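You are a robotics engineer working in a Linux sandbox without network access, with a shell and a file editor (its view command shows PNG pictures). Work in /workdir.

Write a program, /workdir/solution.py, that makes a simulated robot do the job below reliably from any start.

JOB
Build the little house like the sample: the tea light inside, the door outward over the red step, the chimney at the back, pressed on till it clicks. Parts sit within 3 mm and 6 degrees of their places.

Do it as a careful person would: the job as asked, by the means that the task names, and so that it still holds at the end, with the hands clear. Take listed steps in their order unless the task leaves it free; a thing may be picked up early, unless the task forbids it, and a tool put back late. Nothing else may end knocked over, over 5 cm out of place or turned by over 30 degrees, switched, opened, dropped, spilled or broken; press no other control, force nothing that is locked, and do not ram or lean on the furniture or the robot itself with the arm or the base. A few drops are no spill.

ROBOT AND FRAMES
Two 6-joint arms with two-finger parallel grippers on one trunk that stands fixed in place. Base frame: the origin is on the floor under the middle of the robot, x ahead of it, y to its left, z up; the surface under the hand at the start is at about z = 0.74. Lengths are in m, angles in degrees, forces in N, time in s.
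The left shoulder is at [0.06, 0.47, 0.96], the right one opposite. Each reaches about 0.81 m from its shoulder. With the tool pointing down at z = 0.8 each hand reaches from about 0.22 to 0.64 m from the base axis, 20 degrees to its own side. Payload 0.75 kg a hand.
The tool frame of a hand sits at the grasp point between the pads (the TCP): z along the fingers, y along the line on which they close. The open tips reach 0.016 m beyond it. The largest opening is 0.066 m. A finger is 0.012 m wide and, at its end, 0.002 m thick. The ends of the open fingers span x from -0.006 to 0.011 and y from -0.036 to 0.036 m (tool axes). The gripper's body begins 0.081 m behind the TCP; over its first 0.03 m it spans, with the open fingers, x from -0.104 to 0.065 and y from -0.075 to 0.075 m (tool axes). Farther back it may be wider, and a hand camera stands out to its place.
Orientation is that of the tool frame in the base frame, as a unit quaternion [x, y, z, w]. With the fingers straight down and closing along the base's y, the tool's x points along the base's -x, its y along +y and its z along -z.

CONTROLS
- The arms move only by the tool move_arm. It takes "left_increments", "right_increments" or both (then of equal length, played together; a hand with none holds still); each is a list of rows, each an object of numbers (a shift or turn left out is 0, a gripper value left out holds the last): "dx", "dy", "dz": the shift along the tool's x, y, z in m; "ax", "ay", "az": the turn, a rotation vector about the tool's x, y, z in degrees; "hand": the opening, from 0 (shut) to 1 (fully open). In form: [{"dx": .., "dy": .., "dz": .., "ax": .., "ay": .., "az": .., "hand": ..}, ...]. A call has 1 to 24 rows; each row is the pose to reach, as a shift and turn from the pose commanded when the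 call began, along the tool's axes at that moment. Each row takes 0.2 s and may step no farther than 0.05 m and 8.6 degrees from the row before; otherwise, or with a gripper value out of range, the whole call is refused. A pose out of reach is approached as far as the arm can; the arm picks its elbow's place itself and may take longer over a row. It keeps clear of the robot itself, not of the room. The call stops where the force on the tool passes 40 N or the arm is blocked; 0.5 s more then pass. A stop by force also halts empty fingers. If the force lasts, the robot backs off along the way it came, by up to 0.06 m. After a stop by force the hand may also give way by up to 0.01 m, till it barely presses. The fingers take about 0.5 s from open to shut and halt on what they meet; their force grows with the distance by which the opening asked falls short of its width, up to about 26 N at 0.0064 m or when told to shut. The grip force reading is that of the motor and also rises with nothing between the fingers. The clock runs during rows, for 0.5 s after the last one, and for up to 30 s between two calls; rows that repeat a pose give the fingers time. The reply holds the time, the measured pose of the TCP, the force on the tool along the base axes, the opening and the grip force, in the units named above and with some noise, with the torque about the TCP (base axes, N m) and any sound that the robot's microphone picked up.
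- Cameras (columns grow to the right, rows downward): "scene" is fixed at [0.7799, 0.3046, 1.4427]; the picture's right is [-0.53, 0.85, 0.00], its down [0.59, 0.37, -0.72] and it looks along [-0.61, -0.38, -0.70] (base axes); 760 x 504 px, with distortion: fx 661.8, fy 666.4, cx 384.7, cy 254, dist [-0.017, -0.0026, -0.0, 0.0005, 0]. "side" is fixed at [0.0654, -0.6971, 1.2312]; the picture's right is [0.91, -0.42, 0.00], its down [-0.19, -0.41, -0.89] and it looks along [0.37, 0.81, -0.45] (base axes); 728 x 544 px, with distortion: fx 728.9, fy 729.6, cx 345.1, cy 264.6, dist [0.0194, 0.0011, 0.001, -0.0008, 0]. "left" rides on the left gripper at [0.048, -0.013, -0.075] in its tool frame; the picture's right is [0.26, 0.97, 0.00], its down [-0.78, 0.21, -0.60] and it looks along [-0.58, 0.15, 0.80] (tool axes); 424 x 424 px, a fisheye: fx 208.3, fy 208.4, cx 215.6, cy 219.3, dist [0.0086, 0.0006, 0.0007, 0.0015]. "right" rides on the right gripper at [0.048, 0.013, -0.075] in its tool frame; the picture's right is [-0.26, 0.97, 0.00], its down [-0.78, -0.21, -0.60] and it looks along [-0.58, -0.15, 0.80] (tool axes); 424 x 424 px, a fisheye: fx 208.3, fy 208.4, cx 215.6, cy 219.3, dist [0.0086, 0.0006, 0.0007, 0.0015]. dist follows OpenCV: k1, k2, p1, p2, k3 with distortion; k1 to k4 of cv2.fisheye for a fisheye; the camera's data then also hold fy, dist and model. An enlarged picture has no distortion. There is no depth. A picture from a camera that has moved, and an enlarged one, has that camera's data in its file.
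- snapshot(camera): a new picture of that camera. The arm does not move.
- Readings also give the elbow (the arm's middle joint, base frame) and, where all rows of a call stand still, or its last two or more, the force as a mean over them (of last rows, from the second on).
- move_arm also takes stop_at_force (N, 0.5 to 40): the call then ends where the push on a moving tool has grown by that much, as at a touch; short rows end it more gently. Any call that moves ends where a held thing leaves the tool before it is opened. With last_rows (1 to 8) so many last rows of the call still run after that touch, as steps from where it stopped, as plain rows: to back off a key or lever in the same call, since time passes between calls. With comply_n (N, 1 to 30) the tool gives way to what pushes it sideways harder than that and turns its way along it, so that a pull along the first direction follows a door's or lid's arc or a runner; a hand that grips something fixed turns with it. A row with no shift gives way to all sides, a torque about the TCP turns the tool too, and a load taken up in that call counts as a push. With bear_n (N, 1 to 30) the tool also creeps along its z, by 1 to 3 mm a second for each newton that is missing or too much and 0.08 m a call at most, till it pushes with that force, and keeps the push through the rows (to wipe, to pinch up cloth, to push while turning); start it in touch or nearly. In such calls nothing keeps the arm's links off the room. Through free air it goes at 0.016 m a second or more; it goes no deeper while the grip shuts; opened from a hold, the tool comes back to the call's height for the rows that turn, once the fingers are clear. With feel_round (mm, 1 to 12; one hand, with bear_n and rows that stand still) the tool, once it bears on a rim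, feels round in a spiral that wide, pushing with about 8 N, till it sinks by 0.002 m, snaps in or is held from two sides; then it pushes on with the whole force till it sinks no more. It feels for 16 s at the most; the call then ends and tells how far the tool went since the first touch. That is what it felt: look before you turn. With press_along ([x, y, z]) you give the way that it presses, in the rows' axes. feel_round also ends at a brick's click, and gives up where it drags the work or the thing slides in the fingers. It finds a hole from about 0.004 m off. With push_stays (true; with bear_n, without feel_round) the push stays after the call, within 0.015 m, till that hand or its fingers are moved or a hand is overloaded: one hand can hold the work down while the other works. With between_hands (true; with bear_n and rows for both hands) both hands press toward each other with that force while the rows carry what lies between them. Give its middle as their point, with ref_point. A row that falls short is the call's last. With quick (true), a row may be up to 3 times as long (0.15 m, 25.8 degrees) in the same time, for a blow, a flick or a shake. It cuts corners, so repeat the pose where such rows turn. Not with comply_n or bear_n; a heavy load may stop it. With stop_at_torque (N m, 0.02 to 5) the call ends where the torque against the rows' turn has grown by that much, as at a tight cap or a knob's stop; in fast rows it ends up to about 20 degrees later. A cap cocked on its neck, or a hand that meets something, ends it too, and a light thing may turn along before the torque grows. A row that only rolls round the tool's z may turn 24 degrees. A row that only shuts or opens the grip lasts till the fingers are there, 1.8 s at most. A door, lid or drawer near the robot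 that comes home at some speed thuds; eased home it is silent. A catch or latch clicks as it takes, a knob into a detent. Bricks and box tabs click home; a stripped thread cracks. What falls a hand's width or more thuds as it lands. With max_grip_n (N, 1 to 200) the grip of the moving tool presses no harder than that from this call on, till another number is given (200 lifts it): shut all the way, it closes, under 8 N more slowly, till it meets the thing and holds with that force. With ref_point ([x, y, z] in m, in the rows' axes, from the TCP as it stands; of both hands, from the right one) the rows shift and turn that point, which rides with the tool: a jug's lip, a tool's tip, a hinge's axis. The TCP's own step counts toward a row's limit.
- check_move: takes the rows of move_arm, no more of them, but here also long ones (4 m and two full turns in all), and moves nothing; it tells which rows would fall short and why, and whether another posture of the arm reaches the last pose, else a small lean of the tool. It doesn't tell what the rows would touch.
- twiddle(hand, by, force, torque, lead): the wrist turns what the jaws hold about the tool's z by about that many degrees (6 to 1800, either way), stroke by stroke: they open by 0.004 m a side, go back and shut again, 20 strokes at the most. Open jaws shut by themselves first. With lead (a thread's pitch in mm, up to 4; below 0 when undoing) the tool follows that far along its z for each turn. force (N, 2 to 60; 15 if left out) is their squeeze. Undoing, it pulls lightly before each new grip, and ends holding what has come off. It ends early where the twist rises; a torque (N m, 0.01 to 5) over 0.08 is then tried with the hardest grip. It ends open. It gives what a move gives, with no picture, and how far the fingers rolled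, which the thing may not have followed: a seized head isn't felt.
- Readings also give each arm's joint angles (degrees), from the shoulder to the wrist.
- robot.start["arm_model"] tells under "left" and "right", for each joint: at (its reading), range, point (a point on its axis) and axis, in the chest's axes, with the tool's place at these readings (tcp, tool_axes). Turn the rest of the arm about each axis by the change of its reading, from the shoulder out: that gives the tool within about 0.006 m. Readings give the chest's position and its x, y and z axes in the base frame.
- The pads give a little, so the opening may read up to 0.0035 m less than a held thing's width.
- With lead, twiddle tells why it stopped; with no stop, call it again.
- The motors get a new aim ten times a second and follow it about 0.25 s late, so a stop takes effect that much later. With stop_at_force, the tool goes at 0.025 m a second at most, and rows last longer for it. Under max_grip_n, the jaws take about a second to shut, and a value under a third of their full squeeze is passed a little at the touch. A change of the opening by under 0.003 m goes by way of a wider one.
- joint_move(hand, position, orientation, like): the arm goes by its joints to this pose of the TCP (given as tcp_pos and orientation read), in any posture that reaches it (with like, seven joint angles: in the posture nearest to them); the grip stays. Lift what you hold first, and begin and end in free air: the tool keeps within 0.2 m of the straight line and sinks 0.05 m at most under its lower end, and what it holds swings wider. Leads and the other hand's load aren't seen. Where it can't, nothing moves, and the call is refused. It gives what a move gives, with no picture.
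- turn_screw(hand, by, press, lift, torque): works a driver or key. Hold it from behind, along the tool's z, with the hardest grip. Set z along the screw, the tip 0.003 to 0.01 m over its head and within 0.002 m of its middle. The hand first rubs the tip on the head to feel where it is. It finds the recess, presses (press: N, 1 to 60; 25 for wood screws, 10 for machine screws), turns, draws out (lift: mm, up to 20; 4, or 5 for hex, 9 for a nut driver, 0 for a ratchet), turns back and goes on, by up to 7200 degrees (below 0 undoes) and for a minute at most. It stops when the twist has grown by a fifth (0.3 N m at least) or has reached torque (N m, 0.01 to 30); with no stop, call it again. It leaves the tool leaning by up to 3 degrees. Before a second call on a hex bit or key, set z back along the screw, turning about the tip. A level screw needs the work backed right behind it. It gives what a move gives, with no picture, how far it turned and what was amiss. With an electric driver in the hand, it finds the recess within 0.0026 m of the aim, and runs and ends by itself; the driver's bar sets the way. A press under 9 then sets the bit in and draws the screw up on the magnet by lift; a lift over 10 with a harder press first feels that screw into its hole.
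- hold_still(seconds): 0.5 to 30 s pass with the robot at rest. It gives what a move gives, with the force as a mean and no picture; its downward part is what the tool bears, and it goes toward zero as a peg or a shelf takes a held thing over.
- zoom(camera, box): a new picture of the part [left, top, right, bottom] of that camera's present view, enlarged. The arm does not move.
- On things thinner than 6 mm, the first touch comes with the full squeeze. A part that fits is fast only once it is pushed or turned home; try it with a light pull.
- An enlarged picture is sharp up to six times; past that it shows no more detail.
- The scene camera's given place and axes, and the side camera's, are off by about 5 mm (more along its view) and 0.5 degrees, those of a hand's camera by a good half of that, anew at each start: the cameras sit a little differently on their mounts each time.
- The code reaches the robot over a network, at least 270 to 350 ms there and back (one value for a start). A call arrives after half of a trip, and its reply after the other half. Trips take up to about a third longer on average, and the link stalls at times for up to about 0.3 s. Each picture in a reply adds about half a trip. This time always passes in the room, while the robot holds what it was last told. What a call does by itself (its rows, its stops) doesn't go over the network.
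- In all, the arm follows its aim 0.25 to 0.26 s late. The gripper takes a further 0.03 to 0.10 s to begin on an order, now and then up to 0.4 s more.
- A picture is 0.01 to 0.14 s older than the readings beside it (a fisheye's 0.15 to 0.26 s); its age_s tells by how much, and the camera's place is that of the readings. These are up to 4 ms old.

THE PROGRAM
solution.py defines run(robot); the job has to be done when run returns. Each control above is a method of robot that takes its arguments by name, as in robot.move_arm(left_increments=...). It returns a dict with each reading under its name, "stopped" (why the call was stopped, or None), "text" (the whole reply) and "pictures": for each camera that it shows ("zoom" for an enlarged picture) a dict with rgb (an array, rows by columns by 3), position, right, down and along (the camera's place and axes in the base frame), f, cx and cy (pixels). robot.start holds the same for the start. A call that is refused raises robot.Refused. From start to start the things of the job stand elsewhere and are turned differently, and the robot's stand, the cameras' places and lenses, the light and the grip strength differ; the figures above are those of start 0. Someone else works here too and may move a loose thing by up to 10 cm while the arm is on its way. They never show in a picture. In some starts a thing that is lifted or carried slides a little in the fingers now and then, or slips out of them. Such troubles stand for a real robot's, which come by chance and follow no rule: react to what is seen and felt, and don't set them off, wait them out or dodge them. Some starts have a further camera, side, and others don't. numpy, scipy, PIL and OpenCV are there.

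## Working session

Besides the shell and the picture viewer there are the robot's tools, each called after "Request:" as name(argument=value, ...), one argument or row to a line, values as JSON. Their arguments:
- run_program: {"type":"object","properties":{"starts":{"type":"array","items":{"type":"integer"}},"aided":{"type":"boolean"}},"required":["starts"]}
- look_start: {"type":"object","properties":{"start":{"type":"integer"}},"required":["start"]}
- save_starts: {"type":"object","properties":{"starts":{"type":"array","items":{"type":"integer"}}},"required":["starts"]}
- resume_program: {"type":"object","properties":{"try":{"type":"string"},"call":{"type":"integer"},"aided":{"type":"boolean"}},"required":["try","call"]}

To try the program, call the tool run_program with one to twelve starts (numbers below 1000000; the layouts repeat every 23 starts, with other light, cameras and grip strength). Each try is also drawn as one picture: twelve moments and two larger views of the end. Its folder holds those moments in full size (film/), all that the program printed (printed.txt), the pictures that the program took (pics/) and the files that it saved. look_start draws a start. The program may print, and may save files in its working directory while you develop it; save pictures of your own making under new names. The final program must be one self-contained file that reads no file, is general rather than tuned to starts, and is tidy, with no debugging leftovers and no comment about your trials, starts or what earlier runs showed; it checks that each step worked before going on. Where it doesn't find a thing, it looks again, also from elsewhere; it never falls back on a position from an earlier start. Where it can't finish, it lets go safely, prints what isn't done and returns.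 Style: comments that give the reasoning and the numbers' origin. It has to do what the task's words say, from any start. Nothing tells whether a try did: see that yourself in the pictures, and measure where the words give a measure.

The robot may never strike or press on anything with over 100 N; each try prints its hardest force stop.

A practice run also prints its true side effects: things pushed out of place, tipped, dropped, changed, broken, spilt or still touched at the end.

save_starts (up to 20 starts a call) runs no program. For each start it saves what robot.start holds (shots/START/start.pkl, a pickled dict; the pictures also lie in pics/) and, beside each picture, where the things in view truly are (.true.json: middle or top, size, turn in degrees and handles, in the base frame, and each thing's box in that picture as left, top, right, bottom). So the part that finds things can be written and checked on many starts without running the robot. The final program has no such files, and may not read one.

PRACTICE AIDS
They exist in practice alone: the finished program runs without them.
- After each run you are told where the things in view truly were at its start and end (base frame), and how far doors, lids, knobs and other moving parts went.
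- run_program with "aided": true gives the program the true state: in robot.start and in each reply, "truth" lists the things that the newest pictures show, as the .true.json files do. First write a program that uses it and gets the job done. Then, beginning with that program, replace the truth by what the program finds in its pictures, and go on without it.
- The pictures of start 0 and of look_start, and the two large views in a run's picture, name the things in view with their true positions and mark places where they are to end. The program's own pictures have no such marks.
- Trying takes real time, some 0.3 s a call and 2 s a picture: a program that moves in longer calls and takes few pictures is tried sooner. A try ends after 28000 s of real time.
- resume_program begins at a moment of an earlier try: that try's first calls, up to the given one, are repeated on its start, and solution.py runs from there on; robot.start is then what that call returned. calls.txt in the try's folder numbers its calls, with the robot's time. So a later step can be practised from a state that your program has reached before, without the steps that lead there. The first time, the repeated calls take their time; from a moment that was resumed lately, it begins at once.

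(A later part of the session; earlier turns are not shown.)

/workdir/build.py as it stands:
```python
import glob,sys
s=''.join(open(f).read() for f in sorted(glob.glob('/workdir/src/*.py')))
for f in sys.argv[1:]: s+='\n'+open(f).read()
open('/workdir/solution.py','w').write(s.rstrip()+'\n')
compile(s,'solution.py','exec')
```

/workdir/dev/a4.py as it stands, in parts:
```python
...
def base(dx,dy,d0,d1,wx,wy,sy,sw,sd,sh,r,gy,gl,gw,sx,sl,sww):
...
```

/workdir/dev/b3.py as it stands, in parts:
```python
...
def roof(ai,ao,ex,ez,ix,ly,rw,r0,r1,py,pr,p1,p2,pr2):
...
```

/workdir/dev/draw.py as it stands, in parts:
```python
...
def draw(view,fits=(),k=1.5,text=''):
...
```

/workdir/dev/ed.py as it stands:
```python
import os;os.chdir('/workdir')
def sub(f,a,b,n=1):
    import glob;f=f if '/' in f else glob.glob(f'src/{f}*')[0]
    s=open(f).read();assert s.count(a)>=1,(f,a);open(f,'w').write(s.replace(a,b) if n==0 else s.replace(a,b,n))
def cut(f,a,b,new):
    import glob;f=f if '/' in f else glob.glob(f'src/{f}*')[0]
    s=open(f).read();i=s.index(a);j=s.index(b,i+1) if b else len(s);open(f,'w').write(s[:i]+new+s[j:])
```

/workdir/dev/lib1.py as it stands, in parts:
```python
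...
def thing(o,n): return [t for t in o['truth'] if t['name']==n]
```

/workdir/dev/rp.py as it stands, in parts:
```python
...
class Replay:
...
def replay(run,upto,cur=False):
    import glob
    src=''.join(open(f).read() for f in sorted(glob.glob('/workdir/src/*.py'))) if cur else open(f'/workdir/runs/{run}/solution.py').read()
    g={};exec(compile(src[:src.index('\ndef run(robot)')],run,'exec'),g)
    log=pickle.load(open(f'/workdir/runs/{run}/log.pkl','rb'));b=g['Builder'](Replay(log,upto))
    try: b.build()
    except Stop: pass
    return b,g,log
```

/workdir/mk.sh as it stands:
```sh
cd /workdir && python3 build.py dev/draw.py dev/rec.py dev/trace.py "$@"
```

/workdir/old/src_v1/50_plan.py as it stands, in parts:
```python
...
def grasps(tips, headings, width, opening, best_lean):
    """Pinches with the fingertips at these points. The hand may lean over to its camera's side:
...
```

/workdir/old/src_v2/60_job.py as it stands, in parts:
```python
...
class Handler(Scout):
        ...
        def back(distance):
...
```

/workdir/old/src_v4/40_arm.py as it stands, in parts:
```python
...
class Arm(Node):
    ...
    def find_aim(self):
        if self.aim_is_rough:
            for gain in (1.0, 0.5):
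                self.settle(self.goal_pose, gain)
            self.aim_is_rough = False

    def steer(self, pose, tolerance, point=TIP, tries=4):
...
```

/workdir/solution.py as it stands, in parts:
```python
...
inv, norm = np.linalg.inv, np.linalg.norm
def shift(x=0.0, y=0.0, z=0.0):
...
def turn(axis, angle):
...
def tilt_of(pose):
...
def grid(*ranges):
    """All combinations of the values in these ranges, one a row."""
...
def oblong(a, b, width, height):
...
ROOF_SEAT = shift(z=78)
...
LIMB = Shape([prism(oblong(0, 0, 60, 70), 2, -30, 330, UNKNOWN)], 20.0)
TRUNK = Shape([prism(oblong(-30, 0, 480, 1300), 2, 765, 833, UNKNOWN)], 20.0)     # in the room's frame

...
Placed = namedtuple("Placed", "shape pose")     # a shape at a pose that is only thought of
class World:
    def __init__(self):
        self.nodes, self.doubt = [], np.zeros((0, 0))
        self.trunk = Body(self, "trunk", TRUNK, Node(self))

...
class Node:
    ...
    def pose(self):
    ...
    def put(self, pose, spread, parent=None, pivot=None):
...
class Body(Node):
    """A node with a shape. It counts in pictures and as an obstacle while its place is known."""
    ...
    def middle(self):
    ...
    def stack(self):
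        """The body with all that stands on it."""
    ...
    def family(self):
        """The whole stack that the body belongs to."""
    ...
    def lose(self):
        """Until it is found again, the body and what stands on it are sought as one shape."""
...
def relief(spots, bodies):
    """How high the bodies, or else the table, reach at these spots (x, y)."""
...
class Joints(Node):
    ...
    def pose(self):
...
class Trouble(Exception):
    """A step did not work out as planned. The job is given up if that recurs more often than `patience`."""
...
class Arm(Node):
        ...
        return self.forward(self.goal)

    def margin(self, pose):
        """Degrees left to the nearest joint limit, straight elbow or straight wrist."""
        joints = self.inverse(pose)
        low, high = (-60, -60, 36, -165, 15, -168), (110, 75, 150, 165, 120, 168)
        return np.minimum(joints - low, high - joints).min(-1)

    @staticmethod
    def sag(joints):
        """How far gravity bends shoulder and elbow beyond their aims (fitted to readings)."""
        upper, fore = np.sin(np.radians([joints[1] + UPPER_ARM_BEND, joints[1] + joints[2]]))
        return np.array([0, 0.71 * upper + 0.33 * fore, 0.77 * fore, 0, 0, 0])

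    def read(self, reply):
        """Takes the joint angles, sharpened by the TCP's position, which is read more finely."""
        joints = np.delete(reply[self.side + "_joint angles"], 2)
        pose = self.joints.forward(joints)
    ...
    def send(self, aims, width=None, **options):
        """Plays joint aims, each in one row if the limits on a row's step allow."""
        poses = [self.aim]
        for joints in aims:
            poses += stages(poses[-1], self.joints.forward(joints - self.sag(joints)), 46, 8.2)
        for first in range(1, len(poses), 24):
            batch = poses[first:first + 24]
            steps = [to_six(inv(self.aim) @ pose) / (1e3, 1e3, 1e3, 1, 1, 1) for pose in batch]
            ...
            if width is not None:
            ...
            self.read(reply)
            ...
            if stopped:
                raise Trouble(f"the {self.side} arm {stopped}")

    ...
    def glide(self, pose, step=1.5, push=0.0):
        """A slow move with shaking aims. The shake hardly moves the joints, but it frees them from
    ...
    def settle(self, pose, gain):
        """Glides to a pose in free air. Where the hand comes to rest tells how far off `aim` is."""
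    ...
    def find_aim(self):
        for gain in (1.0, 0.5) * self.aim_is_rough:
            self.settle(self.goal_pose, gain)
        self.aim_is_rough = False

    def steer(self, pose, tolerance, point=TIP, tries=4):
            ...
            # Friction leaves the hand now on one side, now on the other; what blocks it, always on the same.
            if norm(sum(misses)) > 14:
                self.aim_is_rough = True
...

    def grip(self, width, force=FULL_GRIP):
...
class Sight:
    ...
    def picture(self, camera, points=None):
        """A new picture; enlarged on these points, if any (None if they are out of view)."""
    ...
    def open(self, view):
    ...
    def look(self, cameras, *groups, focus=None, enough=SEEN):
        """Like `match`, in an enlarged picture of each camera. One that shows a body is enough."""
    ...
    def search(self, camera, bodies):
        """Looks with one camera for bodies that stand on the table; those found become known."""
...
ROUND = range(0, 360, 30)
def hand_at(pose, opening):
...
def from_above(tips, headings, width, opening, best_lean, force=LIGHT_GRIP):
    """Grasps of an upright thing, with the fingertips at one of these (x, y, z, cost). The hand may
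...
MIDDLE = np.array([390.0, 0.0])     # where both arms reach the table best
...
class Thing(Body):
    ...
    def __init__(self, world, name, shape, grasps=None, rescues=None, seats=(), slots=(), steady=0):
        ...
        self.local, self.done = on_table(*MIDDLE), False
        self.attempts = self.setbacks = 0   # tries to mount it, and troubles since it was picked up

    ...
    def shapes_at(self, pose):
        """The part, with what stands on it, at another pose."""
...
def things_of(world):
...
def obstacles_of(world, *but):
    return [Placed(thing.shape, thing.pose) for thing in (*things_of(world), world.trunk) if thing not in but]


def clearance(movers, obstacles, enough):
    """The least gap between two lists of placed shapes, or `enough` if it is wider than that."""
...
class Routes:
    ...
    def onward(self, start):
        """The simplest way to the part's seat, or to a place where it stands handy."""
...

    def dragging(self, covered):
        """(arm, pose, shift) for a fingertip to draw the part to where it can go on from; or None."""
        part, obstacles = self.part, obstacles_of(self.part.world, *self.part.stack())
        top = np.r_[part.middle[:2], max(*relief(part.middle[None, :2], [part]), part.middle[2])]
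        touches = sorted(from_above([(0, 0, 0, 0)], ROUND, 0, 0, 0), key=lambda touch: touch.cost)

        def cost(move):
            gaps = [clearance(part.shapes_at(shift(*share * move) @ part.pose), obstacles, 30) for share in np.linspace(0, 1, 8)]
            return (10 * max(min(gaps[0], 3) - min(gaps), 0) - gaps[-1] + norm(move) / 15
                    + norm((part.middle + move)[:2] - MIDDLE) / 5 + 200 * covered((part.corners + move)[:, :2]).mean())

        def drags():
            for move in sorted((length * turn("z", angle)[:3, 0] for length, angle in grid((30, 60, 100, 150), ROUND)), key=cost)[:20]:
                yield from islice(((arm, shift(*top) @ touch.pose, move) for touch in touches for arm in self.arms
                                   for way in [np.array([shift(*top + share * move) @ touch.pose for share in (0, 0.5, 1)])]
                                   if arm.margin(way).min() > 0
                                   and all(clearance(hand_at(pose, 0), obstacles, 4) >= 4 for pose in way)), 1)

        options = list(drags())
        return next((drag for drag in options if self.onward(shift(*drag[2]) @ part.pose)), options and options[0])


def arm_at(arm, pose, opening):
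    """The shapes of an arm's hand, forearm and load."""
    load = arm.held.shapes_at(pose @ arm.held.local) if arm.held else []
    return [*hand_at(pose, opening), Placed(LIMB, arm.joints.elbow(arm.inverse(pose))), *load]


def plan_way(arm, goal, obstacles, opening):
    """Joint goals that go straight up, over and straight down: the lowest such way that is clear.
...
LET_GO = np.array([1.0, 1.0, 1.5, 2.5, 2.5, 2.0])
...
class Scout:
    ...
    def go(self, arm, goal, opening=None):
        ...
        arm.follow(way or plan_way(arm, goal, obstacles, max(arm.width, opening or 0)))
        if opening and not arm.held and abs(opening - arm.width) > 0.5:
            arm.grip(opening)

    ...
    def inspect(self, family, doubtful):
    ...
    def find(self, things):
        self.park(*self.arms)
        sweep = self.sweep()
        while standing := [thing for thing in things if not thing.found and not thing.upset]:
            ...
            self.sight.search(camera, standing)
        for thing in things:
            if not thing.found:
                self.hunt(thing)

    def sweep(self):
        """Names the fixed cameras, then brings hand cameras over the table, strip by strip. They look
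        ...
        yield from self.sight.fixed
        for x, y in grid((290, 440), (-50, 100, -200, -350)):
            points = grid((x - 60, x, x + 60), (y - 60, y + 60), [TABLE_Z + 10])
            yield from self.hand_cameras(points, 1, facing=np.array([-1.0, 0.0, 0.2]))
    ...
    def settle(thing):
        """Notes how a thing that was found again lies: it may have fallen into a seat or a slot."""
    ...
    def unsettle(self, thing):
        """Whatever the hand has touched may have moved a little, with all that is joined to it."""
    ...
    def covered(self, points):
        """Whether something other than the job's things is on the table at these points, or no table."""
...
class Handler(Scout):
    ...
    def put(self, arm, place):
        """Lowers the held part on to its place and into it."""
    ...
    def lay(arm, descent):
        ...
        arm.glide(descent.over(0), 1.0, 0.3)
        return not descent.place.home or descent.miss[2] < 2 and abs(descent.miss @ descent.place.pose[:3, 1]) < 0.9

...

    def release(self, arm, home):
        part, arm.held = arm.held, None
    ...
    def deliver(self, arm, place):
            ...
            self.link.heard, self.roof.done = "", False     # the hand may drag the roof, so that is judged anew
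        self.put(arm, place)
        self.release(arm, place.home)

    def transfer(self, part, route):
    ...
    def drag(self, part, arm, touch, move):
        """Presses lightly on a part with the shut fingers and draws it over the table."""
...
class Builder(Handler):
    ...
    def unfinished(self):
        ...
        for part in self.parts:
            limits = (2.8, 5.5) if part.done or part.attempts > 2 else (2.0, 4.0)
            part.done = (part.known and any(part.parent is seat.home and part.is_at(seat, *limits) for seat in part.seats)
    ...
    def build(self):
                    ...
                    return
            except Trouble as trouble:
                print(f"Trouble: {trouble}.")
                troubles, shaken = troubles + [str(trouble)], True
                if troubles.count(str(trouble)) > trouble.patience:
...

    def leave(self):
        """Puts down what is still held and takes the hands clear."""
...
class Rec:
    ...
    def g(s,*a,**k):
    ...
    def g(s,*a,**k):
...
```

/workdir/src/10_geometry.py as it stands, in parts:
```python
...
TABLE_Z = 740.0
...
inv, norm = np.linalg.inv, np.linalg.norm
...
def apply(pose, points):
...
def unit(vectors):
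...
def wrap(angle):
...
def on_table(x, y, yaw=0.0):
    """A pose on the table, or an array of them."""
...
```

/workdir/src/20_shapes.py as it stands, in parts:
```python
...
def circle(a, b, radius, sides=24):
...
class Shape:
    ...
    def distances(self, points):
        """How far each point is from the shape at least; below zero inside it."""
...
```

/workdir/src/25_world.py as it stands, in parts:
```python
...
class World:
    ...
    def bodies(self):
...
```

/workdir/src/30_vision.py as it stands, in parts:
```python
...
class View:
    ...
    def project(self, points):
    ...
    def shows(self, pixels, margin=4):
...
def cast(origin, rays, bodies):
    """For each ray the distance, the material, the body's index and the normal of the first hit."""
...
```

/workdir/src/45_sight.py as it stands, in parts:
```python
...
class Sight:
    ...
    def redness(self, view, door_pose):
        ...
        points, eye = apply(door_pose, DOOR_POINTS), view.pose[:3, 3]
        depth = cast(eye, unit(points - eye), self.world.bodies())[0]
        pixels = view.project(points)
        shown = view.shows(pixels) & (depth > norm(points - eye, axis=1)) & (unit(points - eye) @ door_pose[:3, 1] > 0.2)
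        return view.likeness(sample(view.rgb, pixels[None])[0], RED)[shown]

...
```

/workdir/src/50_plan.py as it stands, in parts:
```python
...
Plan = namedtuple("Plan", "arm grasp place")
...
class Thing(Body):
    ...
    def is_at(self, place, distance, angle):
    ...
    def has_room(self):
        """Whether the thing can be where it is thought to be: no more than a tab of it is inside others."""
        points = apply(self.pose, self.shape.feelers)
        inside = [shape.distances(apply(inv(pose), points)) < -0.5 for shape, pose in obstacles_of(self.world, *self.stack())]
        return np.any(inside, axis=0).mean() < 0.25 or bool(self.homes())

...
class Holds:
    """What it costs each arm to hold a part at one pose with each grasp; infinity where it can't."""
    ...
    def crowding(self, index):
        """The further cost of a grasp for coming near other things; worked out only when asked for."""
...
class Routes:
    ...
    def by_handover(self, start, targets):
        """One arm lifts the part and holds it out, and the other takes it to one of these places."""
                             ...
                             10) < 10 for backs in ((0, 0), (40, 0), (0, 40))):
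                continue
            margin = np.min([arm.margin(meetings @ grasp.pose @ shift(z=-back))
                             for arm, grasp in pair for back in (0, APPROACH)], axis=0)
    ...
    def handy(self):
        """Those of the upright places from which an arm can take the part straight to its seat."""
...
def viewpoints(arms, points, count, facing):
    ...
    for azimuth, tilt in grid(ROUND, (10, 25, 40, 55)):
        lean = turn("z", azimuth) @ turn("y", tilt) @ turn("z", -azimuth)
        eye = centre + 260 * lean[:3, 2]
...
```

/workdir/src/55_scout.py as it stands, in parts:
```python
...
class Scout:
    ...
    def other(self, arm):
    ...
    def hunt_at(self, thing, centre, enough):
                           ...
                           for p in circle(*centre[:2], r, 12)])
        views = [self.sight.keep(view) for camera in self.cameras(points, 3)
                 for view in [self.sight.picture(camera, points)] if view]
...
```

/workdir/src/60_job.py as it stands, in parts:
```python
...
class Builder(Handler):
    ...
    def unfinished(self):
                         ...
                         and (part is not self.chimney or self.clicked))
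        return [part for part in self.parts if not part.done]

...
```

```bash
cd /workdir && cat > /tmp/e4.py <<'EOF'
exec(open('/workdir/dev/ed.py').read())
sub('20','oblong(-30, 0, 480, 1300)','oblong(-45, 0, 450, 1300)')
sub('50','''    return [Placed(thing.shape, thing.pose) for thing in (*things_of(world), world.trunk) if thing not in but]''',
'''    trunk = Placed(TRUNK, shift(30))    # the robot keeps about this far from itself
    return [trunk] + [Placed(thing.shape, thing.pose) for thing in things_of(world) if thing not in but]''')
sub('25','''        self.trunk = Body(''','''        Body(''')
cut('55','''        for x, y in grid((290, 440)''','''            points = grid((x - 60''','''        for x, y in [*grid([290], (-50, 100, -200, -350)), *grid([410], (-275, -125, 25, 175))]:
''')
sub('40','''            if norm(sum(misses)) > 14:''','''            if norm(sum(misses[1:])) > 10:''')
sub('55','''        if opening and not arm.held and abs''','''        # The more the posture has changed, the farther off the estimate of the aim can be.
        arm.aim_is_rough |= norm((arm.pose - arm.goal_pose)[:3, 3]) > 11
        arm.find_aim()
        if opening and not arm.held and abs''')
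sub('40','''        for gain in (1.0, 0.5) * self.aim_is_rough:
            self.settle(self.goal_pose, gain)
        self.aim_is_rough = False
''','''        if self.aim_is_rough:
            for gain in (1.0, 0.5):
                self.settle(self.goal_pose, gain)
            self.aim_is_rough = False
''')
sub('60','''abs(descent.miss @ descent.place.pose[:3, 1]) < 0.9''','''abs(descent.miss @ descent.place.pose[:3, 1]) < 1.1''')
cut('60','''    def release(self''','''    @staticmethod
    def withdraw''','''    def centre_roof(self, arm):
        """The chimney may have dragged the roof along its ridge. Now that it is fast, it draws it back."""
        goal, ridge = arm.pose, self.base.pose[:3, 1]
        for _ in range(4):
            self.unsettle(self.roof)
            self.sight.look([arm.side, *self.sight.fixed], self.base.stack())
            off = (self.roof.local - ROOF_SEAT)[1, 3]
            if abs(off) < 1:
                return
            goal = shift(*-off * ridge) @ goal
            arm.glide(goal, 1.0, 0.3)

    def release(self, arm, home):
        part, arm.held = arm.held, None
        part.put(part.pose, LET_GO, home)
        if home is self.roof:
            self.centre_roof(arm)
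        arm.grip(arm.grasp.opening)
        self.withdraw(arm, 45)
        self.unsettle(part)
        tilt = tilt_of(part.pose)
        part.upset = tilt > part.steady + 10
        if 10 < tilt < 80:      # it has tipped one way or the other
            part.lose()
        elif not self.sight.look([arm.side, *self.sight.fixed], part.family()).get(part):
            self.inspect(part.family(), [part])

''')
sub('60','''        self.put(arm, place)
        self.release(arm, place.home)''','''        self.put(arm, place)
        arm.held.seatings += place.home is arm.held.seats[0].home
        self.release(arm, place.home)''')
sub('60','''if part.done or part.attempts > 2 else''','''if part.done or part.seatings > 2 else''')
sub('50','''        self.attempts = self.setbacks = 0   # tries to mount it, and troubles since it was picked up''',
'''        # How often it was moved, how often seated, and how many troubles it has met since it was picked up.
        self.attempts = self.seatings = self.setbacks = 0''')
EOF
python3 /tmp/e4.py; grep -n "trunk" src/* dev/*.py | cut -c1-140; cat > /tmp/r4.py <<'EOF'
exec(open('/workdir/dev/rp.py').read());np.set_printoptions(precision=0,suppress=True,linewidth=200)
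run=sys.argv[1];src=open(f'/workdir/runs/{run}/solution.py').read();g={};exec(src[:src.index('\ndef run(robot)')],g)
go=g['Scout'].go;E=[]
def f(s,a,*k): go(s,a,*k);E.append(np.linalg.norm((a.pose-a.goal_pose)[:3,3]))
g['Scout'].go=f
b=g['Builder'](Replay(pickle.load(open(f'/workdir/runs/{run}/log.pkl','rb')),400))
try: b.build()
except (Stop,AssertionError): pass
print(np.array(E))
EOF
python3 /tmp/r4.py 025_start92 & python3 /tmp/r4.py 024_start82; wait
```

```text
src/25_world.py:14:        Body(self, "trunk", TRUNK, Node(self))
src/48_grasps.py:30:        """Which of them keep the hand off the table and the robot's trunk."""
src/50_plan.py:72:    trunk = Placed(TRUNK, shift(30))    # the robot keeps about this far from itself
src/50_plan.py:73:    return [trunk] + [Placed(thing.shape, thing.pose) for thing in things_of(world) if thing not in but]
[  3.   3.   1.   2.   1.   3.   7. 245.]
[2. 2. 2. 2. 2. 2. 2. 2. 3. 3. 6. 1. 4. 5. 5. 5. 3. 2. 2. 3. 3. 3. 3. 6. 0. 3. 1. 5. 3. 2.]
```

```bash
cd /workdir && sed -i 's/\[:3, 3\]) > 11$/[:3, 3]) > 9/' src/55_scout.py && cat src/10_geometry.py src/48_grasps.py
```

```text
import copy
from collections import namedtuple
from functools import cached_property, lru_cache, partial, reduce
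from itertools import islice

import cv2
import numpy as np
from scipy.ndimage import binary_dilation, distance_transform_edt, grey_dilation
from scipy.sparse import coo_matrix
from scipy.sparse.csgraph import dijkstra
from scipy.spatial import ConvexHull, KDTree
from scipy.spatial.transform import Rotation

# ----------------------------------------------------------------------------------------------
# Geometry. Lengths are in mm and angles in degrees; a pose is a 4 x 4 matrix.
# ----------------------------------------------------------------------------------------------

TABLE_Z = 740.0
UP = np.array([0.0, 0.0, 1.0])
inv, norm = np.linalg.inv, np.linalg.norm


def shift(x=0.0, y=0.0, z=0.0):
    pose = np.eye(4)
    pose[:3, 3] = x, y, z
    return pose


def turn(axis, angle):
    i, j = {"x": (1, 2), "y": (2, 0), "z": (0, 1)}[axis]
    pose = np.eye(4)
    pose[i, i] = pose[j, j] = np.cos(np.radians(angle))
    pose[j, i] = np.sin(np.radians(angle))
    pose[i, j] = -pose[j, i]
    return pose


def from_six(six):
    """The pose with this shift and rotation vector."""
    pose = shift(*six[:3])
    pose[:3, :3] = cv2.Rodrigues(np.radians(np.asarray(six[3:], float)))[0]
    return pose


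def to_six(pose):
    return np.r_[pose[:3, 3], Rotation.from_matrix(pose[:3, :3]).as_rotvec(degrees=True)]


def carry(pose):
    """The matrix that rewrites a small motion in this pose's frame for the outer frame."""
    matrix = np.zeros((6, 6))
    matrix[:3, :3] = matrix[3:, 3:] = pose[:3, :3]
    x, y, z = np.radians(pose[:3, 3])
    matrix[:3, 3:] = np.array([[0, -z, y], [z, 0, -x], [-y, x, 0]]) @ pose[:3, :3]
    return matrix


def apply(pose, points):
    return np.asarray(points, float) @ pose[:3, :3].T + pose[:3, 3]


def unit(vectors):
    return vectors / np.maximum(norm(vectors, axis=-1, keepdims=True), 1e-12)


def wrap(angle):
    return (angle + 180.0) % 360.0 - 180.0


def bearing(vector):
    return np.degrees(np.arctan2(vector[1], vector[0]))


def yaw_of(pose):
    return bearing(pose[:, 0])


def tilt_of(pose):
    return np.degrees(np.arccos(np.clip(pose[2, 2], -1, 1)))


def on_table(x, y, yaw=0.0):
    """A pose on the table, or an array of them."""
    x, y, angle = np.broadcast_arrays(x, y, np.radians(yaw))
    pose = np.tile(shift(z=TABLE_Z), (*x.shape, 1, 1))
    pose[..., 0, 0] = pose[..., 1, 1] = np.cos(angle)
    pose[..., 1, 0], pose[..., 0, 1], pose[..., 0, 3], pose[..., 1, 3] = np.sin(angle), -np.sin(angle), x, y
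    return pose


def stages(start, end, step, angle):
    """Poses along the straight way to `end`, at most `step` mm and `angle` degrees apart."""
    six = to_six(inv(start) @ end)
    count = int(max(norm(six[:3]) / step, norm(six[3:]) / angle)) + 1
    return [start @ from_six(six * (i + 1) / count) for i in range(count)]


def grid(*ranges):
    """All combinations of the values in these ranges, one a row."""
    return np.stack(np.meshgrid(*ranges, indexing="ij"), -1).reshape(-1, len(ranges)).astype(float)


# ----------------------------------------------------------------------------------------------
# Grasps.
# ----------------------------------------------------------------------------------------------

# The pose is the tool's, in the thing's frame.
Grasp = namedtuple("Grasp", "pose cost width opening force")
LIGHT_GRIP = 12.0   # N; ample for parts of a few dozen grams, if the pads have a good hold of them
ROUND = range(0, 360, 30)


def hand_at(pose, opening):
    return [Placed(PALM, pose), *(Placed(f, pose @ shift(y=s * opening / 2)) for f, s in zip(FINGERS, (-1, 1)))]


class Grasps(list):
    """Grasps to choose from, with arrays to sift them all at once."""

    def __init__(self, *lists):
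        super().__init__(sum(lists, []))
        self.poses, self.costs = np.array([g.pose for g in self]), np.array([g.cost for g in self])
        self.openings = np.array([g.opening for g in self])

    def heights(self, pose):
        """How high the fingers are over the table, with the thing at this pose."""
        rise = (pose @ self.poses)[:, 2]
        return np.min([(rise[:, :3] @ shape.corners.T).min(1) + side * rise[:, 1] * self.openings / 2
                       for shape, side in zip(FINGERS, (-1, 1))], axis=0) + rise[:, 3] - TABLE_Z

    def possible(self, pose):
        """Which of them keep the hand off the table and the robot's trunk."""
        palms = (np.c_[PALM.corners, np.ones(len(PALM.corners))] @ (pose @ self.poses).transpose(0, 2, 1))[..., :3]
        return (np.minimum(palms[..., 2] - TABLE_Z, TRUNK.distances(palms)).min(1) > 4) & (self.heights(pose) > 0.3)


def from_above(tips, headings, width, opening, best_lean, force=LIGHT_GRIP):
    """Grasps of an upright thing, with the fingertips at one of these (x, y, z, cost). The hand may
    lean over to its camera's side: that adds reach, and the camera then sees a held part's end."""
    return [Grasp(turn("z", heading) @ shift(*tip) @ turn("y", -lean) @ DOWN @ shift(*-TIP),
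                  ((lean - best_lean) / 30) ** 2 + cost, width, opening, force)
            for *tip, cost in tips for heading in headings for lean in range(0, max(best_lean + 31, 36), 5)]


def from_all_round(frame, spots, width):
    """Grasps of a fallen part that close along a frame's y on one of these (x, z, cost). Where the
    table is in the way, the fingertips may stop short of the spot and hold with their corners."""
    ends = [(turn("y", angle) @ turn("z", spin) @ shift(*depth * UP - TIP), cost)
            for angle in range(0, 360, 10) for spin in (0, 180)
            for depth, cost in ((5, 0), (2, 0.2), (0, 0.5), (-2, 0.9))]
    return [Grasp(frame @ shift(x, 0, z) @ end, 1 + cost + more, width, min(width + 14, OPENING), FULL_GRIP)
            for x, z, cost in spots for end, more in ends]


# The fingers flare, so between the gables in the holder they take only a side wall's top.
SIDE_GRASPS = Grasps(from_above([(0, 0, 45, 0), (-7, 0, 47, 0.15), (-13, 0, 49, 0.3)], (0, 180), 6, 14, 15))
GABLE_GRASPS = Grasps(from_above([(0, 0, 74, 0)], (0, 180), 6, 20, 15))
ROOF_GRASPS = Grasps(from_above([(x, 0, RIDGE_TOP - 11.5, abs(x) / 20) for x in (0, -10, 10)], (90, 270), 13, 26, 5))
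LIGHT_GRASPS = Grasps(from_above([(0, 0, 8.8, 0), (0, 0, 10, 0.4), (0, 0, 11.5, 0.9)], ROUND, 37, 52, 0))
CHIMNEY_GRASPS = Grasps(from_above([(0, 0, 11, 0)], ROUND, 17, 32, -10, FULL_GRIP))
# The base is pinched through two opposite slots, with a fingertip in the middle of each.
BASE_GRASPS = Grasps(from_above([(0, 0, PLATE_TOP - 4.5, 0)], (0, 180), 57.4, 61, 0, FULL_GRIP),
                     from_above([(0, 0, PLATE_TOP - 4.5, 0)], (90, 270), 63.4, OPENING, -5, FULL_GRIP))

# A fallen wall is taken by its faces or its edges. Of a gable only the tab is narrow enough.
FACES, EDGES = np.eye(4), turn("z", 90)
SIDE_RESCUES = Grasps(from_all_round(FACES, [(x, z, 0.2) for x in (-18, 0, 18) for z in (10, 30, 49)], 6),
                      from_all_round(EDGES, [(0, z, abs(z - 33) / 40) for z in (8, 20, 33, 43, 52)], 57),
                      from_all_round(shift(z=29.5) @ turn("x", 90), [(x, 0, 0.8) for x in (-24, 24)], 59),
                      from_all_round(EDGES, [(0, -7.7, 1)], 32))
GABLE_RESCUES = Grasps(from_all_round(FACES, [(x, z, 0.2) for x in (-27, 27) for z in (11, 35, 56)]
                                      + [(0, 5, 0.2), (0, 82, 0.2)], 6),
                       from_all_round(EDGES, [(0, -7.7, 1)], 44))
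ROOF_RESCUES = Grasps(from_all_round(EDGES, [(x, RIDGE_TOP - 5, abs(x) / 80) for x in (-38, -19, 0, 19, 38)], 13),
                      *[from_all_round(turn("z", heading) @ shift(z=50.3) @ turn("x", 45),
                                       [(x, z, 0.6) for x in (-36, 0, 36) for z in (-35, -57)], 6.3)
                        for heading in (90, 270)])
LIGHT_RESCUES = Grasps(*[from_all_round(turn("z", heading), [(0, 10, 0)], 37) for heading in ROUND[:6]])
CHIMNEY_RESCUES = Grasps(*[from_all_round(turn("z", heading), [(0, 12, 0)], 17) for heading in ROUND[:6]])
```

```bash
cd /workdir && cat > src/00_header.py <<'EOF'
"""Builds the little house: tea light, side walls, gables, roof and chimney, in that order.

The parts have about a millimetre of play, while the arms and cameras are off by ten. So nothing
is done blind: the edges of the parts' shapes are fitted to the pictures, and before each grasp
and each insertion the part and its goal are measured in the same picture. If no arm reaches both
a part and its seat, the base is first slid to where one does.

After every step the program looks at what stands where and picks the next step from that, so a
part that was moved, has slipped or sits badly is simply sought and fetched again.
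"""

EOF
cat > /tmp/e5.py <<'EOF'
exec(open('/workdir/dev/ed.py').read())
cut('50','''    def dragging(self''','''def arm_at(''','''    def dragging(self, covered):
        """(arm, pose, shift) for a fingertip to draw the part to where it can go on from; or None."""
        part, obstacles = self.part, obstacles_of(self.part.world, *self.part.stack())
        top = shift(*part.middle[:2], max(*relief(part.middle[None, :2], [part]), part.middle[2]))
        touches = sorted(from_above([(0, 0, 0, 0)], ROUND, 0, 0, 0), key=lambda touch: touch.cost)

        def along(move, pose, count):
            return np.array([shift(*way) @ pose for way in np.linspace(0, move, count)])

        def cost(move):
            gaps = [clearance(part.shapes_at(pose), obstacles, 30) for pose in along(move, part.pose, 8)]
            squeeze, off_table = max(min(gaps[0], 3) - min(gaps), 0), covered(part.corners + move).mean()
            remoteness = norm((part.middle + move)[:2] - MIDDLE)
            return 10 * squeeze + 200 * off_table + remoteness / 5 + norm(move) / 15 - gaps[-1]

        def drag_by(move):
            for touch, arm in product(touches, self.arms):
                way = along(move, top @ touch.pose, 3)
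                if arm.margin(way).min() > 0 and all(clearance(hand_at(pose, 0), obstacles, 4) >= 4 for pose in way):
                    return arm, way[0], move
            return None

        moves = [length * turn("z", angle)[:3, 0] for length, angle in grid((30, 60, 100, 150), ROUND)]
        drags = list(filter(None, map(drag_by, sorted(moves, key=cost)[:20])))
        enough = (drag for drag in drags if self.onward(shift(*drag[2]) @ part.pose))
        return next(chain(enough, drags), None)


''')
sub('10','from itertools import islice','from itertools import chain, islice, product')
cut('55','''        sweep = self.sweep()''','''        for thing in things:
            if not thing.found:
                self.hunt''','''        standing = [thing for thing in things if not thing.upset]
        for camera in self.sweep() if standing else ():
            self.sight.search(camera, standing)
            standing = [thing for thing in standing if not thing.found]
            if not standing:
                break
''')
sub('40','''                raise Trouble(f"the {self.side} arm {stopped}")''','''                raise Trouble(f"the {self.side} arm was stopped on its way")''')
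cut('60','''            except Trouble as trouble:
                print(f"Trouble: {trouble}.")
                troubles''','''    def leave''','''            except Exception as trouble:    # whatever it is, the hands must not be left as they are
                print(f"Trouble: {trouble}.")
                troubles, shaken = troubles + [str(trouble)], True
                if troubles.count(str(trouble)) > getattr(trouble, "patience", 1):
                    return

''')
EOF
python3 /tmp/e5.py; python3 build.py; awk 'length>120 {print FILENAME":"FNR": "$0}' src/*.py | cut -c5-; cat > dev/lint.py <<'EOF'
import ast,re,collections,builtins
s=open('/workdir/solution.py').read();t=ast.parse(s);c=collections.Counter(re.findall(r'\w+',re.sub(r'#.*|""".*?"""','',re.sub(r'(?s)""".*?"""','',s))))
for n in ast.walk(t):
    names=[n.name] if isinstance(n,(ast.FunctionDef,ast.ClassDef)) else [a.asname or a.name for a in n.names] if isinstance(n,(ast.Import,ast.ImportFrom)) else [n.id] if isinstance(n,ast.Name) and isinstance(n.ctx,ast.Store) else [n.attr] if isinstance(n,ast.Attribute) and isinstance(n.ctx,ast.Store) else []
    for x in names:
        if c[x]<2: print('unused',x)
    if isinstance(n,ast.FunctionDef):
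        L={x.id for x in ast.walk(n) if isinstance(x,ast.Name) and isinstance(x.ctx,ast.Load)}
        for x in {x.id for x in ast.walk(n) if isinstance(x,ast.Name) and isinstance(x.ctx,ast.Store)}|{a.arg for a in n.args.args}:
            if x not in L and x not in('_','self'): print('unused local',n.name,x)
import symtable
g={};exec(s,g)
def w(tb):
    for y in tb.get_symbols():
        if y.is_global() and y.get_name() not in g and not hasattr(builtins,y.get_name()): print('undefined',tb.get_name(),y.get_name())
    for k in tb.get_children(): w(k)
w(symtable.symtable(s,'s','exec'))
EOF
python3 dev/lint.py
```

```text
35_fallen.py:32:         explained = np.max([plain * binary_dilation(expected == kind) for kind, plain in enumerate([*likeness, 1])], axis=0)
45_sight.py:147:         shown = view.shows(pixels) & (depth > norm(points - eye, axis=1)) & (unit(points - eye) @ door_pose[:3, 1] > 0.2)
50_plan.py:10: MEETINGS = np.array([on_table(*MIDDLE, yaw) @ shift(z=height) @ turn("z", towards) @ turn("y", tilt) @ turn("z", -towards)
50_plan.py:59:         inside = [shape.distances(apply(inv(pose), points)) < -0.5 for shape, pose in obstacles_of(self.world, *self.stack())]
50_plan.py:139:     options = [(cost, place) for place in targets for cost, _ in Holds([arm], arm.held, grasps, place.pose).some(arm, 1)]
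50_plan.py:168:                 best, least = [Plan(self.arms[arm], grasps[grasp], targets[target])], cost + lasts[target].crowding(grasp)
50_plan.py:183:             if any(clearance(*[hand_at(grasp.pose @ shift(z=-back), grasp.opening) for (_, grasp), back in zip(pair, backs)],
50_plan.py:189:             costs = np.maximum(20 - margin, 0) / 10 + meetings[:, 2, 3] / 200 + 3 * (meetings @ plan.grasp.pose)[:, 2, 2]
50_plan.py:213:                 or self.by_handover(start, part.seats) or self.by_handover(start, self.handy[::len(self.handy) // 9 + 1]))
55_scout.py:204:         points = np.array([(*p, TABLE_Z + z) for r, z in ((reach, 5), (reach / 2, 15), (reach / 4, 35), (reach / 2, top + 20))
60_job.py:277:             part.done = (part.known and any(part.parent is seat.home and part.is_at(seat, *limits) for seat in part.seats)
unused wrap
undefined top x
undefined top cut
undefined top width
undefined top s
undefined top seat
undefined top y
undefined top back
undefined top z
undefined top heading
undefined top height
undefined top yaw
undefined top tilt
undefined top towards
```

```bash
cd /workdir && cat > /tmp/e6.py <<'EOF'
exec(open('/workdir/dev/ed.py').read())
cut('10','def wrap(','def bearing','')
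s=open('dev/draw.py').read()
if 'def wrap' not in s: open('dev/draw.py','a').write('\ndef wrap(a): return (a+180.)%360-180\n')
sub('10','''def from_six(''','''def lean_to(azimuth, angle):
    """The turn that tips the upright over by an angle, towards an azimuth."""
    return turn("z", azimuth) @ turn("y", angle) @ turn("z", -azimuth)


def from_six(''')
sub('50','''lean = turn("z", azimuth) @ turn("y", tilt) @ turn("z", -azimuth)''','lean = lean_to(azimuth, tilt)')
cut('50','MEETINGS = ','Plan = ','''# The poses in which one hand may hold a part's middle out to the other.
MEETINGS = np.array([on_table(*MIDDLE, yaw) @ shift(z=height) @ lean_to(*lean) for height, yaw, *lean
                     in grid((120, 180, 240), range(0, 360, 15), range(0, 360, 45), (0, 25, 50, 75))])
''')
sub('35','''        explained = np.max([plain * binary_dilation(expected == kind) for kind, plain in enumerate([*likeness, 1])], axis=0)''',
'''        explained = np.max([plain * binary_dilation(expected == kind)
                            for kind, plain in enumerate([*likeness, 1])], axis=0)''')
cut('45','''        depth = cast(eye, unit(points - eye), self.world.bodies())[0]
        pixels''','''        return view.likeness''','''        rays, pixels = unit(points - eye), view.project(points)
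        depth = cast(eye, rays, self.world.bodies())[0]
        shown = view.shows(pixels) & (depth > norm(points - eye, axis=1)) & (rays @ door_pose[:3, 1] > 0.2)
''')
cut('50','''        points = apply(self.pose, self.shape.feelers)''','''        return np.any(inside''','''        points, others = apply(self.pose, self.shape.feelers), obstacles_of(self.world, *self.stack())
        inside = [shape.distances(apply(inv(pose), points)) < -0.5 for shape, pose in others]
''')
sub('50','''for place in targets for cost, _ in Holds(''','''for place in targets
               for cost, _ in Holds(''')
sub('50','''                best, least = [Plan(self.arms[arm], grasps[grasp], targets[target])], cost + lasts[target].crowding(grasp)''',
'''                best = [Plan(self.arms[arm], grasps[grasp], targets[target])]
                least = cost + lasts[target].crowding(grasp)''')
cut('50','''            if any(clearance(*[hand_at(''','''                continue
            margin''','''            giving, taking = ([hand_at(grasp.pose @ shift(z=-back), grasp.opening) for back in (0, 40)]
                              for _, grasp in pair)
            if any(clearance(*hands, 10) < 10 for hands in product(giving, taking)):
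''')
sub('50','''            costs = np.maximum(20 - margin, 0) / 10 + meetings[:, 2, 3] / 200 + 3 * (meetings @ plan.grasp.pose)[:, 2, 2]''',
'''            upward = (meetings @ plan.grasp.pose)[:, 2, 2]
            costs = np.maximum(20 - margin, 0) / 10 + meetings[:, 2, 3] / 200 + 3 * upward''')
sub('50','''part.seats) or self.by_handover(start, self.handy[''','''part.seats)
                or self.by_handover(start, self.handy[''')
cut('55','''        points = np.array([(*p, TABLE_Z + z) for r''','''        views = [self.sight.keep''','''        rings = (reach, 5), (reach / 2, 15), (reach / 4, 35), (reach / 2, top + 20)
        points = np.array([(*spot, TABLE_Z + z) for radius, z in rings for spot in circle(*centre[:2], radius, 12)])
''')
cut('60','''            part.done = (part.known and any''','''        return [part for part in self.parts if not part.done]''','''            seated = any(part.parent is seat.home and part.is_at(seat, *limits) for seat in part.seats)
            part.done = part.known and seated and (part is not self.chimney or self.clicked)
''')
EOF
python3 /tmp/e6.py; python3 build.py;  awk 'length>120 {print FILENAME":"FNR}' src/*.py; python3 dev/lint.py | grep -v "undefined top"; sh mk.sh; head -12 dev/b5.py | cut -c1-200; timeout 500 python3 dev/b5.py 3 9 2>&1 | cut -c1-200 | tail -24
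```

```text
# offline rescue planning: b5.py KIND N...
_n=__name__;__name__='x';exec(open('/workdir/dev/b4.py').read())
K=dict(side=(1,[('x',90)]),side2=(2,[('x',90)]),door=(3,[('x',90),('x',-90)]),win=(4,[('x',90)]),roof90=(5,[('x',90),('x',-90)]),roof135=(5,[('y',126)]),roof0=(5,[('x',0)]),
 tea90=(0,[('y',90)]),tea133=(0,[('x',133)]),chim=(6,[('x',86)]),chim180=(6,[('x',180)]))
def trial(kind,n,verbose=True):
    B=scene(n%23);i,tl=K[kind];part=B.parts[i];r=np.random.default_rng(n);dl=B.deliver;st={}
    def deliver(a,pl):
        if a.held is part and not st and pl.home:
            st['t']=time.time();a.held=None;p0=part.middle[:2]
            while 1:
                u=r.random();xy=p0*u+pl.pose[:2,3]*(1-u)+r.normal(size=2)*45
                pose=rests(part,[xy],turn('z',r.uniform(0,360))@turn(*tl[r.integers(len(tl))]))[0].pose
Traceback (most recent call last):
  File "/workdir/dev/b5.py", line 29, in <module>
    for n in range(int(sys.argv[2]),int(sys.argv[3])): trial(kind,n)
                                        ~~~~~~~~^^^
IndexError: list index out of range
```

```bash
cd /workdir && tail -4 dev/b5.py | cut -c1-200; (timeout 560 python3 dev/b5.py side,door,tea90 0 8 2>&1 | cut -c1-150 > /tmp/a.txt &  timeout 560 python3 dev/b5.py roof90,roof135,chim,chim180 0 6 2>&1 | cut -c1-150 > /tmp/b.txt; wait); cat /tmp/a.txt /tmp/b.txt
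```

```text
    print(kind,n,res,'%.0fs'%(time.time()-st['t']),*B.o[:9],flush=True)
if _n=='__main__':
  for kind in sys.argv[1].split(','):
    for n in range(int(sys.argv[2]),int(sys.argv[3])): trial(kind,n)
side 0 ok 1s [343.  73.] gap13 sid:r10/w57 c1.5 HANDOVER sid:l90
side 1 ok 1s [421. -78.] gap9 sid:r10/w57 c2.1 HANDOVER sid:l120/w57 c1.0 ->base[ 311. -145.] lean30
side 2 ok 1s [559.   5.] gap5 sid:r50/w57 c2.2 HANDOVER sid:l90
side 3 ok 0s [581. 110.] gap50 sid:l50/w57 c1.9 ->base[455.  24.] lean40
side 4 ok 1s [312. -74.] gap4 sid:l10/w57 c2.1 HANDOVER sid:r90
side 5 ok 1s [497.  24.] gap6 sid:l20/w57 c1.5 HANDOVER sid:r90
side 6 ok 1s [ 451. -111.] gap24 sid:r20/w57 c2.0 ->holder[351. -43.] lean70 sid:r15
side 7 ok 1s [452. 141.] gap5 sid:l0/w57 c1.7 HANDOVER sid:r90
door 0 ok 1s [499. 236.] gap11 doo:l30/w44 c2.5 HANDOVER doo:r90
door 1 ok 1s [486. -34.] gap2 doo:r20/w44 c2.9 HANDOVER doo:l90/w6 c1.2 ->base[ 281. -108.] lean40
door 2 ok 1s [557.   4.] gap2 doo:r30/w44 c2.5 HANDOVER doo:l90
door 3 ok 5s [320. 136.] gap1 DRAG[-26.  15.] doo:l0/w44 c2.2 HANDOVER doo:r90
door 4 ok 3s [ 424. -241.] gap4 DRAG[60.  0.] doo:r0/w44 c2.2 HANDOVER doo:l90/w6 c1.7 ->base[ 427. -114.] lean70
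door 5 ok 1s [249.  61.] gap6 doo:l0/w44 c2.2 HANDOVER doo:r90
door 6 ok 0s [449. -43.] gap10 doo:r0/w44 c2.2 HANDOVER doo:l90 ->holder[356.  -5.] lean15 doo:r10
door 7 ok 1s [289.  25.] gap1 doo:l30/w44 c2.5 HANDOVER doo:r90
tea90 0 ok 8s [411.  28.] gap25 tea:l10/w37 c1.0 ->[310. -30.] lean45 tea:r0
tea90 1 ok 5s [407. -62.] gap3 tea:r20/w37 c1.5 ->[ 305. -170.] lean35 tea:r0
tea90 2 ok 5s [498. -72.] gap11 tea:r0/w37 c1.2 ->[430.   0.] lean55 tea:r15
tea90 3 ok 5s [341.  12.] gap24 tea:r20/w37 c1.0 ->[395.  50.] lean35 tea:r15
tea90 4 ok 6s [360. -51.] gap8 tea:r36/w37 c1.2 ->[470. -25.] lean42 tea:r5
tea90 5 ok 5s [295. -69.] gap50 tea:l36/w37 c1.2 ->[465. 100.] lean42 tea:l20
tea90 6 ok 5s [364. -83.] gap6 tea:r31/w37 c1.2 ->[455. -45.] lean51 tea:r5
tea90 7 ok 5s [403. -12.] gap13 tea:r20/w37 c1.0 ->[ 320. -145.] lean35 tea:r10
roof90 0 ok 5s [ 302. -111.] gap31 roo:r20/w13 c1.0 ->[ 390. -440.] lean50 roo:r15
roof90 1 ok 7s [ 451. -210.] gap50 roo:r30/w13 c1.0 ->[ 385. -280.] lean40 roo:r5
roof90 2 ok 0s [ 462. -176.] gap24 roo:r55
roof90 3 ok 5s [281. -37.] gap26 roo:r20/w13 c1.2 ->[ 325. -125.] lean50 roo:r20
roof90 4 ok 7s [ 321. -168.] gap11 roo:r30/w13 c1.0 ->[ 425. -245.] lean40 roo:r5
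roof90 5 ok 6s [ 372. -152.] gap36 roo:r30/w13 c1.0 ->[ 325. -150.] lean40 roo:r10
roof135 0 ok 7s [319. -94.] gap21 roo:r9/w6 c1.6 HANDOVER roo:l124
roof135 1 ok 9s [ 285. -277.] gap14 roo:r9/w6 c1.6 HANDOVER roo:l112/w13 c1.0 ->base[ 313. -110.] lean50
roof135 2 ok 7s [ 469. -165.] gap13 roo:r13/w6 c1.6 HANDOVER roo:l124
roof135 3 ok 8s [264.   8.] gap9 roo:r13/w6 c1.6 HANDOVER roo:l125
roof135 4 ok 9s [ 321. -168.] gap16 roo:l31/w6 c1.6 HANDOVER roo:r126
roof135 5 ok 6s [ 372. -152.] gap36 roo:r9/w6 c1.6 HANDOVER roo:l126
chim 0 ok 15s [374.  22.] gap2 chi:r33/w17 c1.9 ->[ 399. -120.] lean31 LYING chi:l41/w17 c1.9 HANDOVER chi:r90/w17 c1.9 ->[320.   0.] lean0 chi:r15/w1
chim 1 ok 1s [ 382. -167.] gap9 chi:r36/w17 c1.2 ->[ 480. -195.] lean36 chi:r0/w17 c0.1 ->roof[ 341. -112.] lean0
chim 2 ok 5s [ 349. -135.] gap49 chi:r33/w17 c1.9 ->[ 443. -165.] lean36 LYING chi:r20/w17 c1.2 ->[ 395. -150.] lean56 chi:r15/w17 c0.7 ->roof[419.  -
chim 3 ok 7s [294.  68.] gap33 chi:l4/w17 c1.2 ->[283. 100.] lean0 LYING chi:l41/w17 c1.9 ->[295. 100.] lean48 chi:l0/w17 c0.1 ->roof[416.  46.] lean0
chim 4 ok 6s [ 246. -121.] gap23 chi:l33/w17 c1.9 ->[368.  10.] lean31 LYING chi:l41/w17 c1.9 ->[380.  10.] lean48 chi:l25/w17 c1.4 ->roof[432. -54.] 
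chim 5 ok 4s [274.  -4.] gap33 DRAG[ -0. -60.] chi:r46/w17 c1.0 ->[ 425. -165.] lean26 chi:r15/w17 c0.7 ->roof[389.  32.] lean15
chim180 0 ok 6s [374.  22.] gap4 chi:r50/w17 c1.5 HANDOVER chi:l180/w17 c1.9 ->[320. -60.] lean0 chi:l10/w17 c0.4 ->roof[411.  -1.] lean10
chim180 1 ok 11s [340. -34.] gap3 DRAG[-30.  52.] chi:l10/w17 c1.0 HANDOVER chi:r165/w17 c0.7 ->roof[ 341. -112.] lean15
chim180 2 ok 4s [ 444. -103.] gap2 chi:r50/w17 c1.9 ->[ 443. -165.] lean40 LYING chi:r20/w17 c1.2 ->[ 395. -150.] lean56 chi:r15/w17 c0.7 ->roof[419. 
chim180 3 ok 2s [294.  68.] gap42 chi:r10/w17 c1.0 HANDOVER chi:l165/w17 c0.7 ->roof[416.  46.] lean15
chim180 4 ok 4s [ 246. -121.] gap26 chi:r10/w17 c1.9 HANDOVER chi:l180/w17 c0.1 ->[420. 120.] lean0 chi:l25/w17 c1.4 ->roof[432. -54.] lean25
chim180 5 ok 16s [274.  -4.] gap42 chi:l0/w17 c1.5 HANDOVER chi:r160/w17 c1.0 ->roof[389.  32.] lean20
```

```bash
cd /workdir && ls && cat mk.sh && cat dev/cfg.py && cat dev/inject.py && wc -l src/*
```

```text
build.py
dev
mk.sh
old
pics
runs
shots
solution.py
src
start0
cd /workdir && python3 build.py dev/draw.py dev/rec.py dev/trace.py "$@"
_N=int(_os.getcwd().split('start')[-1]) if 'start' in _os.getcwd() else 0
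SALT=3;NDROP=1;DROPS=[['side wall','door gable','window gable'][_N%3]]
_rinit=Rec.__init__
def _ri(s,r):
    _rinit(s,r)
    if _N%2: s.start={**s.start,'pictures':{k:v for k,v in s.start['pictures'].items() if k!='side'}};s.log[0]=('start',{},s.start);print('no side')
Rec.__init__=_ri
if _N in (92,93):
    NDROP=0;Builder.move_base=lambda *a:False;print('no slide')
# development only: opens the fingers on purpose during a carry, to exercise the recovery
_I={}
_follow=Arm.follow
def _inj_follow(s,goals):
    if not _I:
        _I['r']=r=np.random.default_rng(SALT+int(abs(sum(s.link.start['left_tcp_pos']))*1e4));_I['names']=list(r.choice(DROPS,min(NDROP,len(DROPS)),replace=False));print('inject',*_I['names'])
    if s.held and s.held.name in _I['names'] and len(goals)>6:
        _I['names']=[n for n in _I['names'] if n!=s.held.name];k=max(1,_I['r'].integers(-2,len(goals)-1))
        aims=[]
        for goal in goals[:k+2]:
            s.lead=np.clip(s.lead+6*(goal-s.goal),-FRICTION,FRICTION);s.goal=goal;aims.append(goal+s.lead)
        s.send(aims[:k]);_p('INJECT',s.held.name,k,len(goals),s.held.middle.round())
        try: s.send(aims[k:],s.width+7)
        except Trouble: s.pinching=True;raise
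        p=s.held;s.held=None;p.lose();p.upset=True;s.start_afresh();raise Trouble(f'the {p.name} was dropped')
    _follow(s,goals)
Arm.follow=_inj_follow
    11 src/00_header.py
   103 src/10_geometry.py
   171 src/20_shapes.py
   116 src/25_world.py
   330 src/30_vision.py
   120 src/35_fallen.py
   273 src/40_arm.py
   176 src/45_sight.py
    79 src/48_grasps.py
   525 src/50_plan.py
   250 src/55_scout.py
   392 src/60_job.py
  2546 total
```

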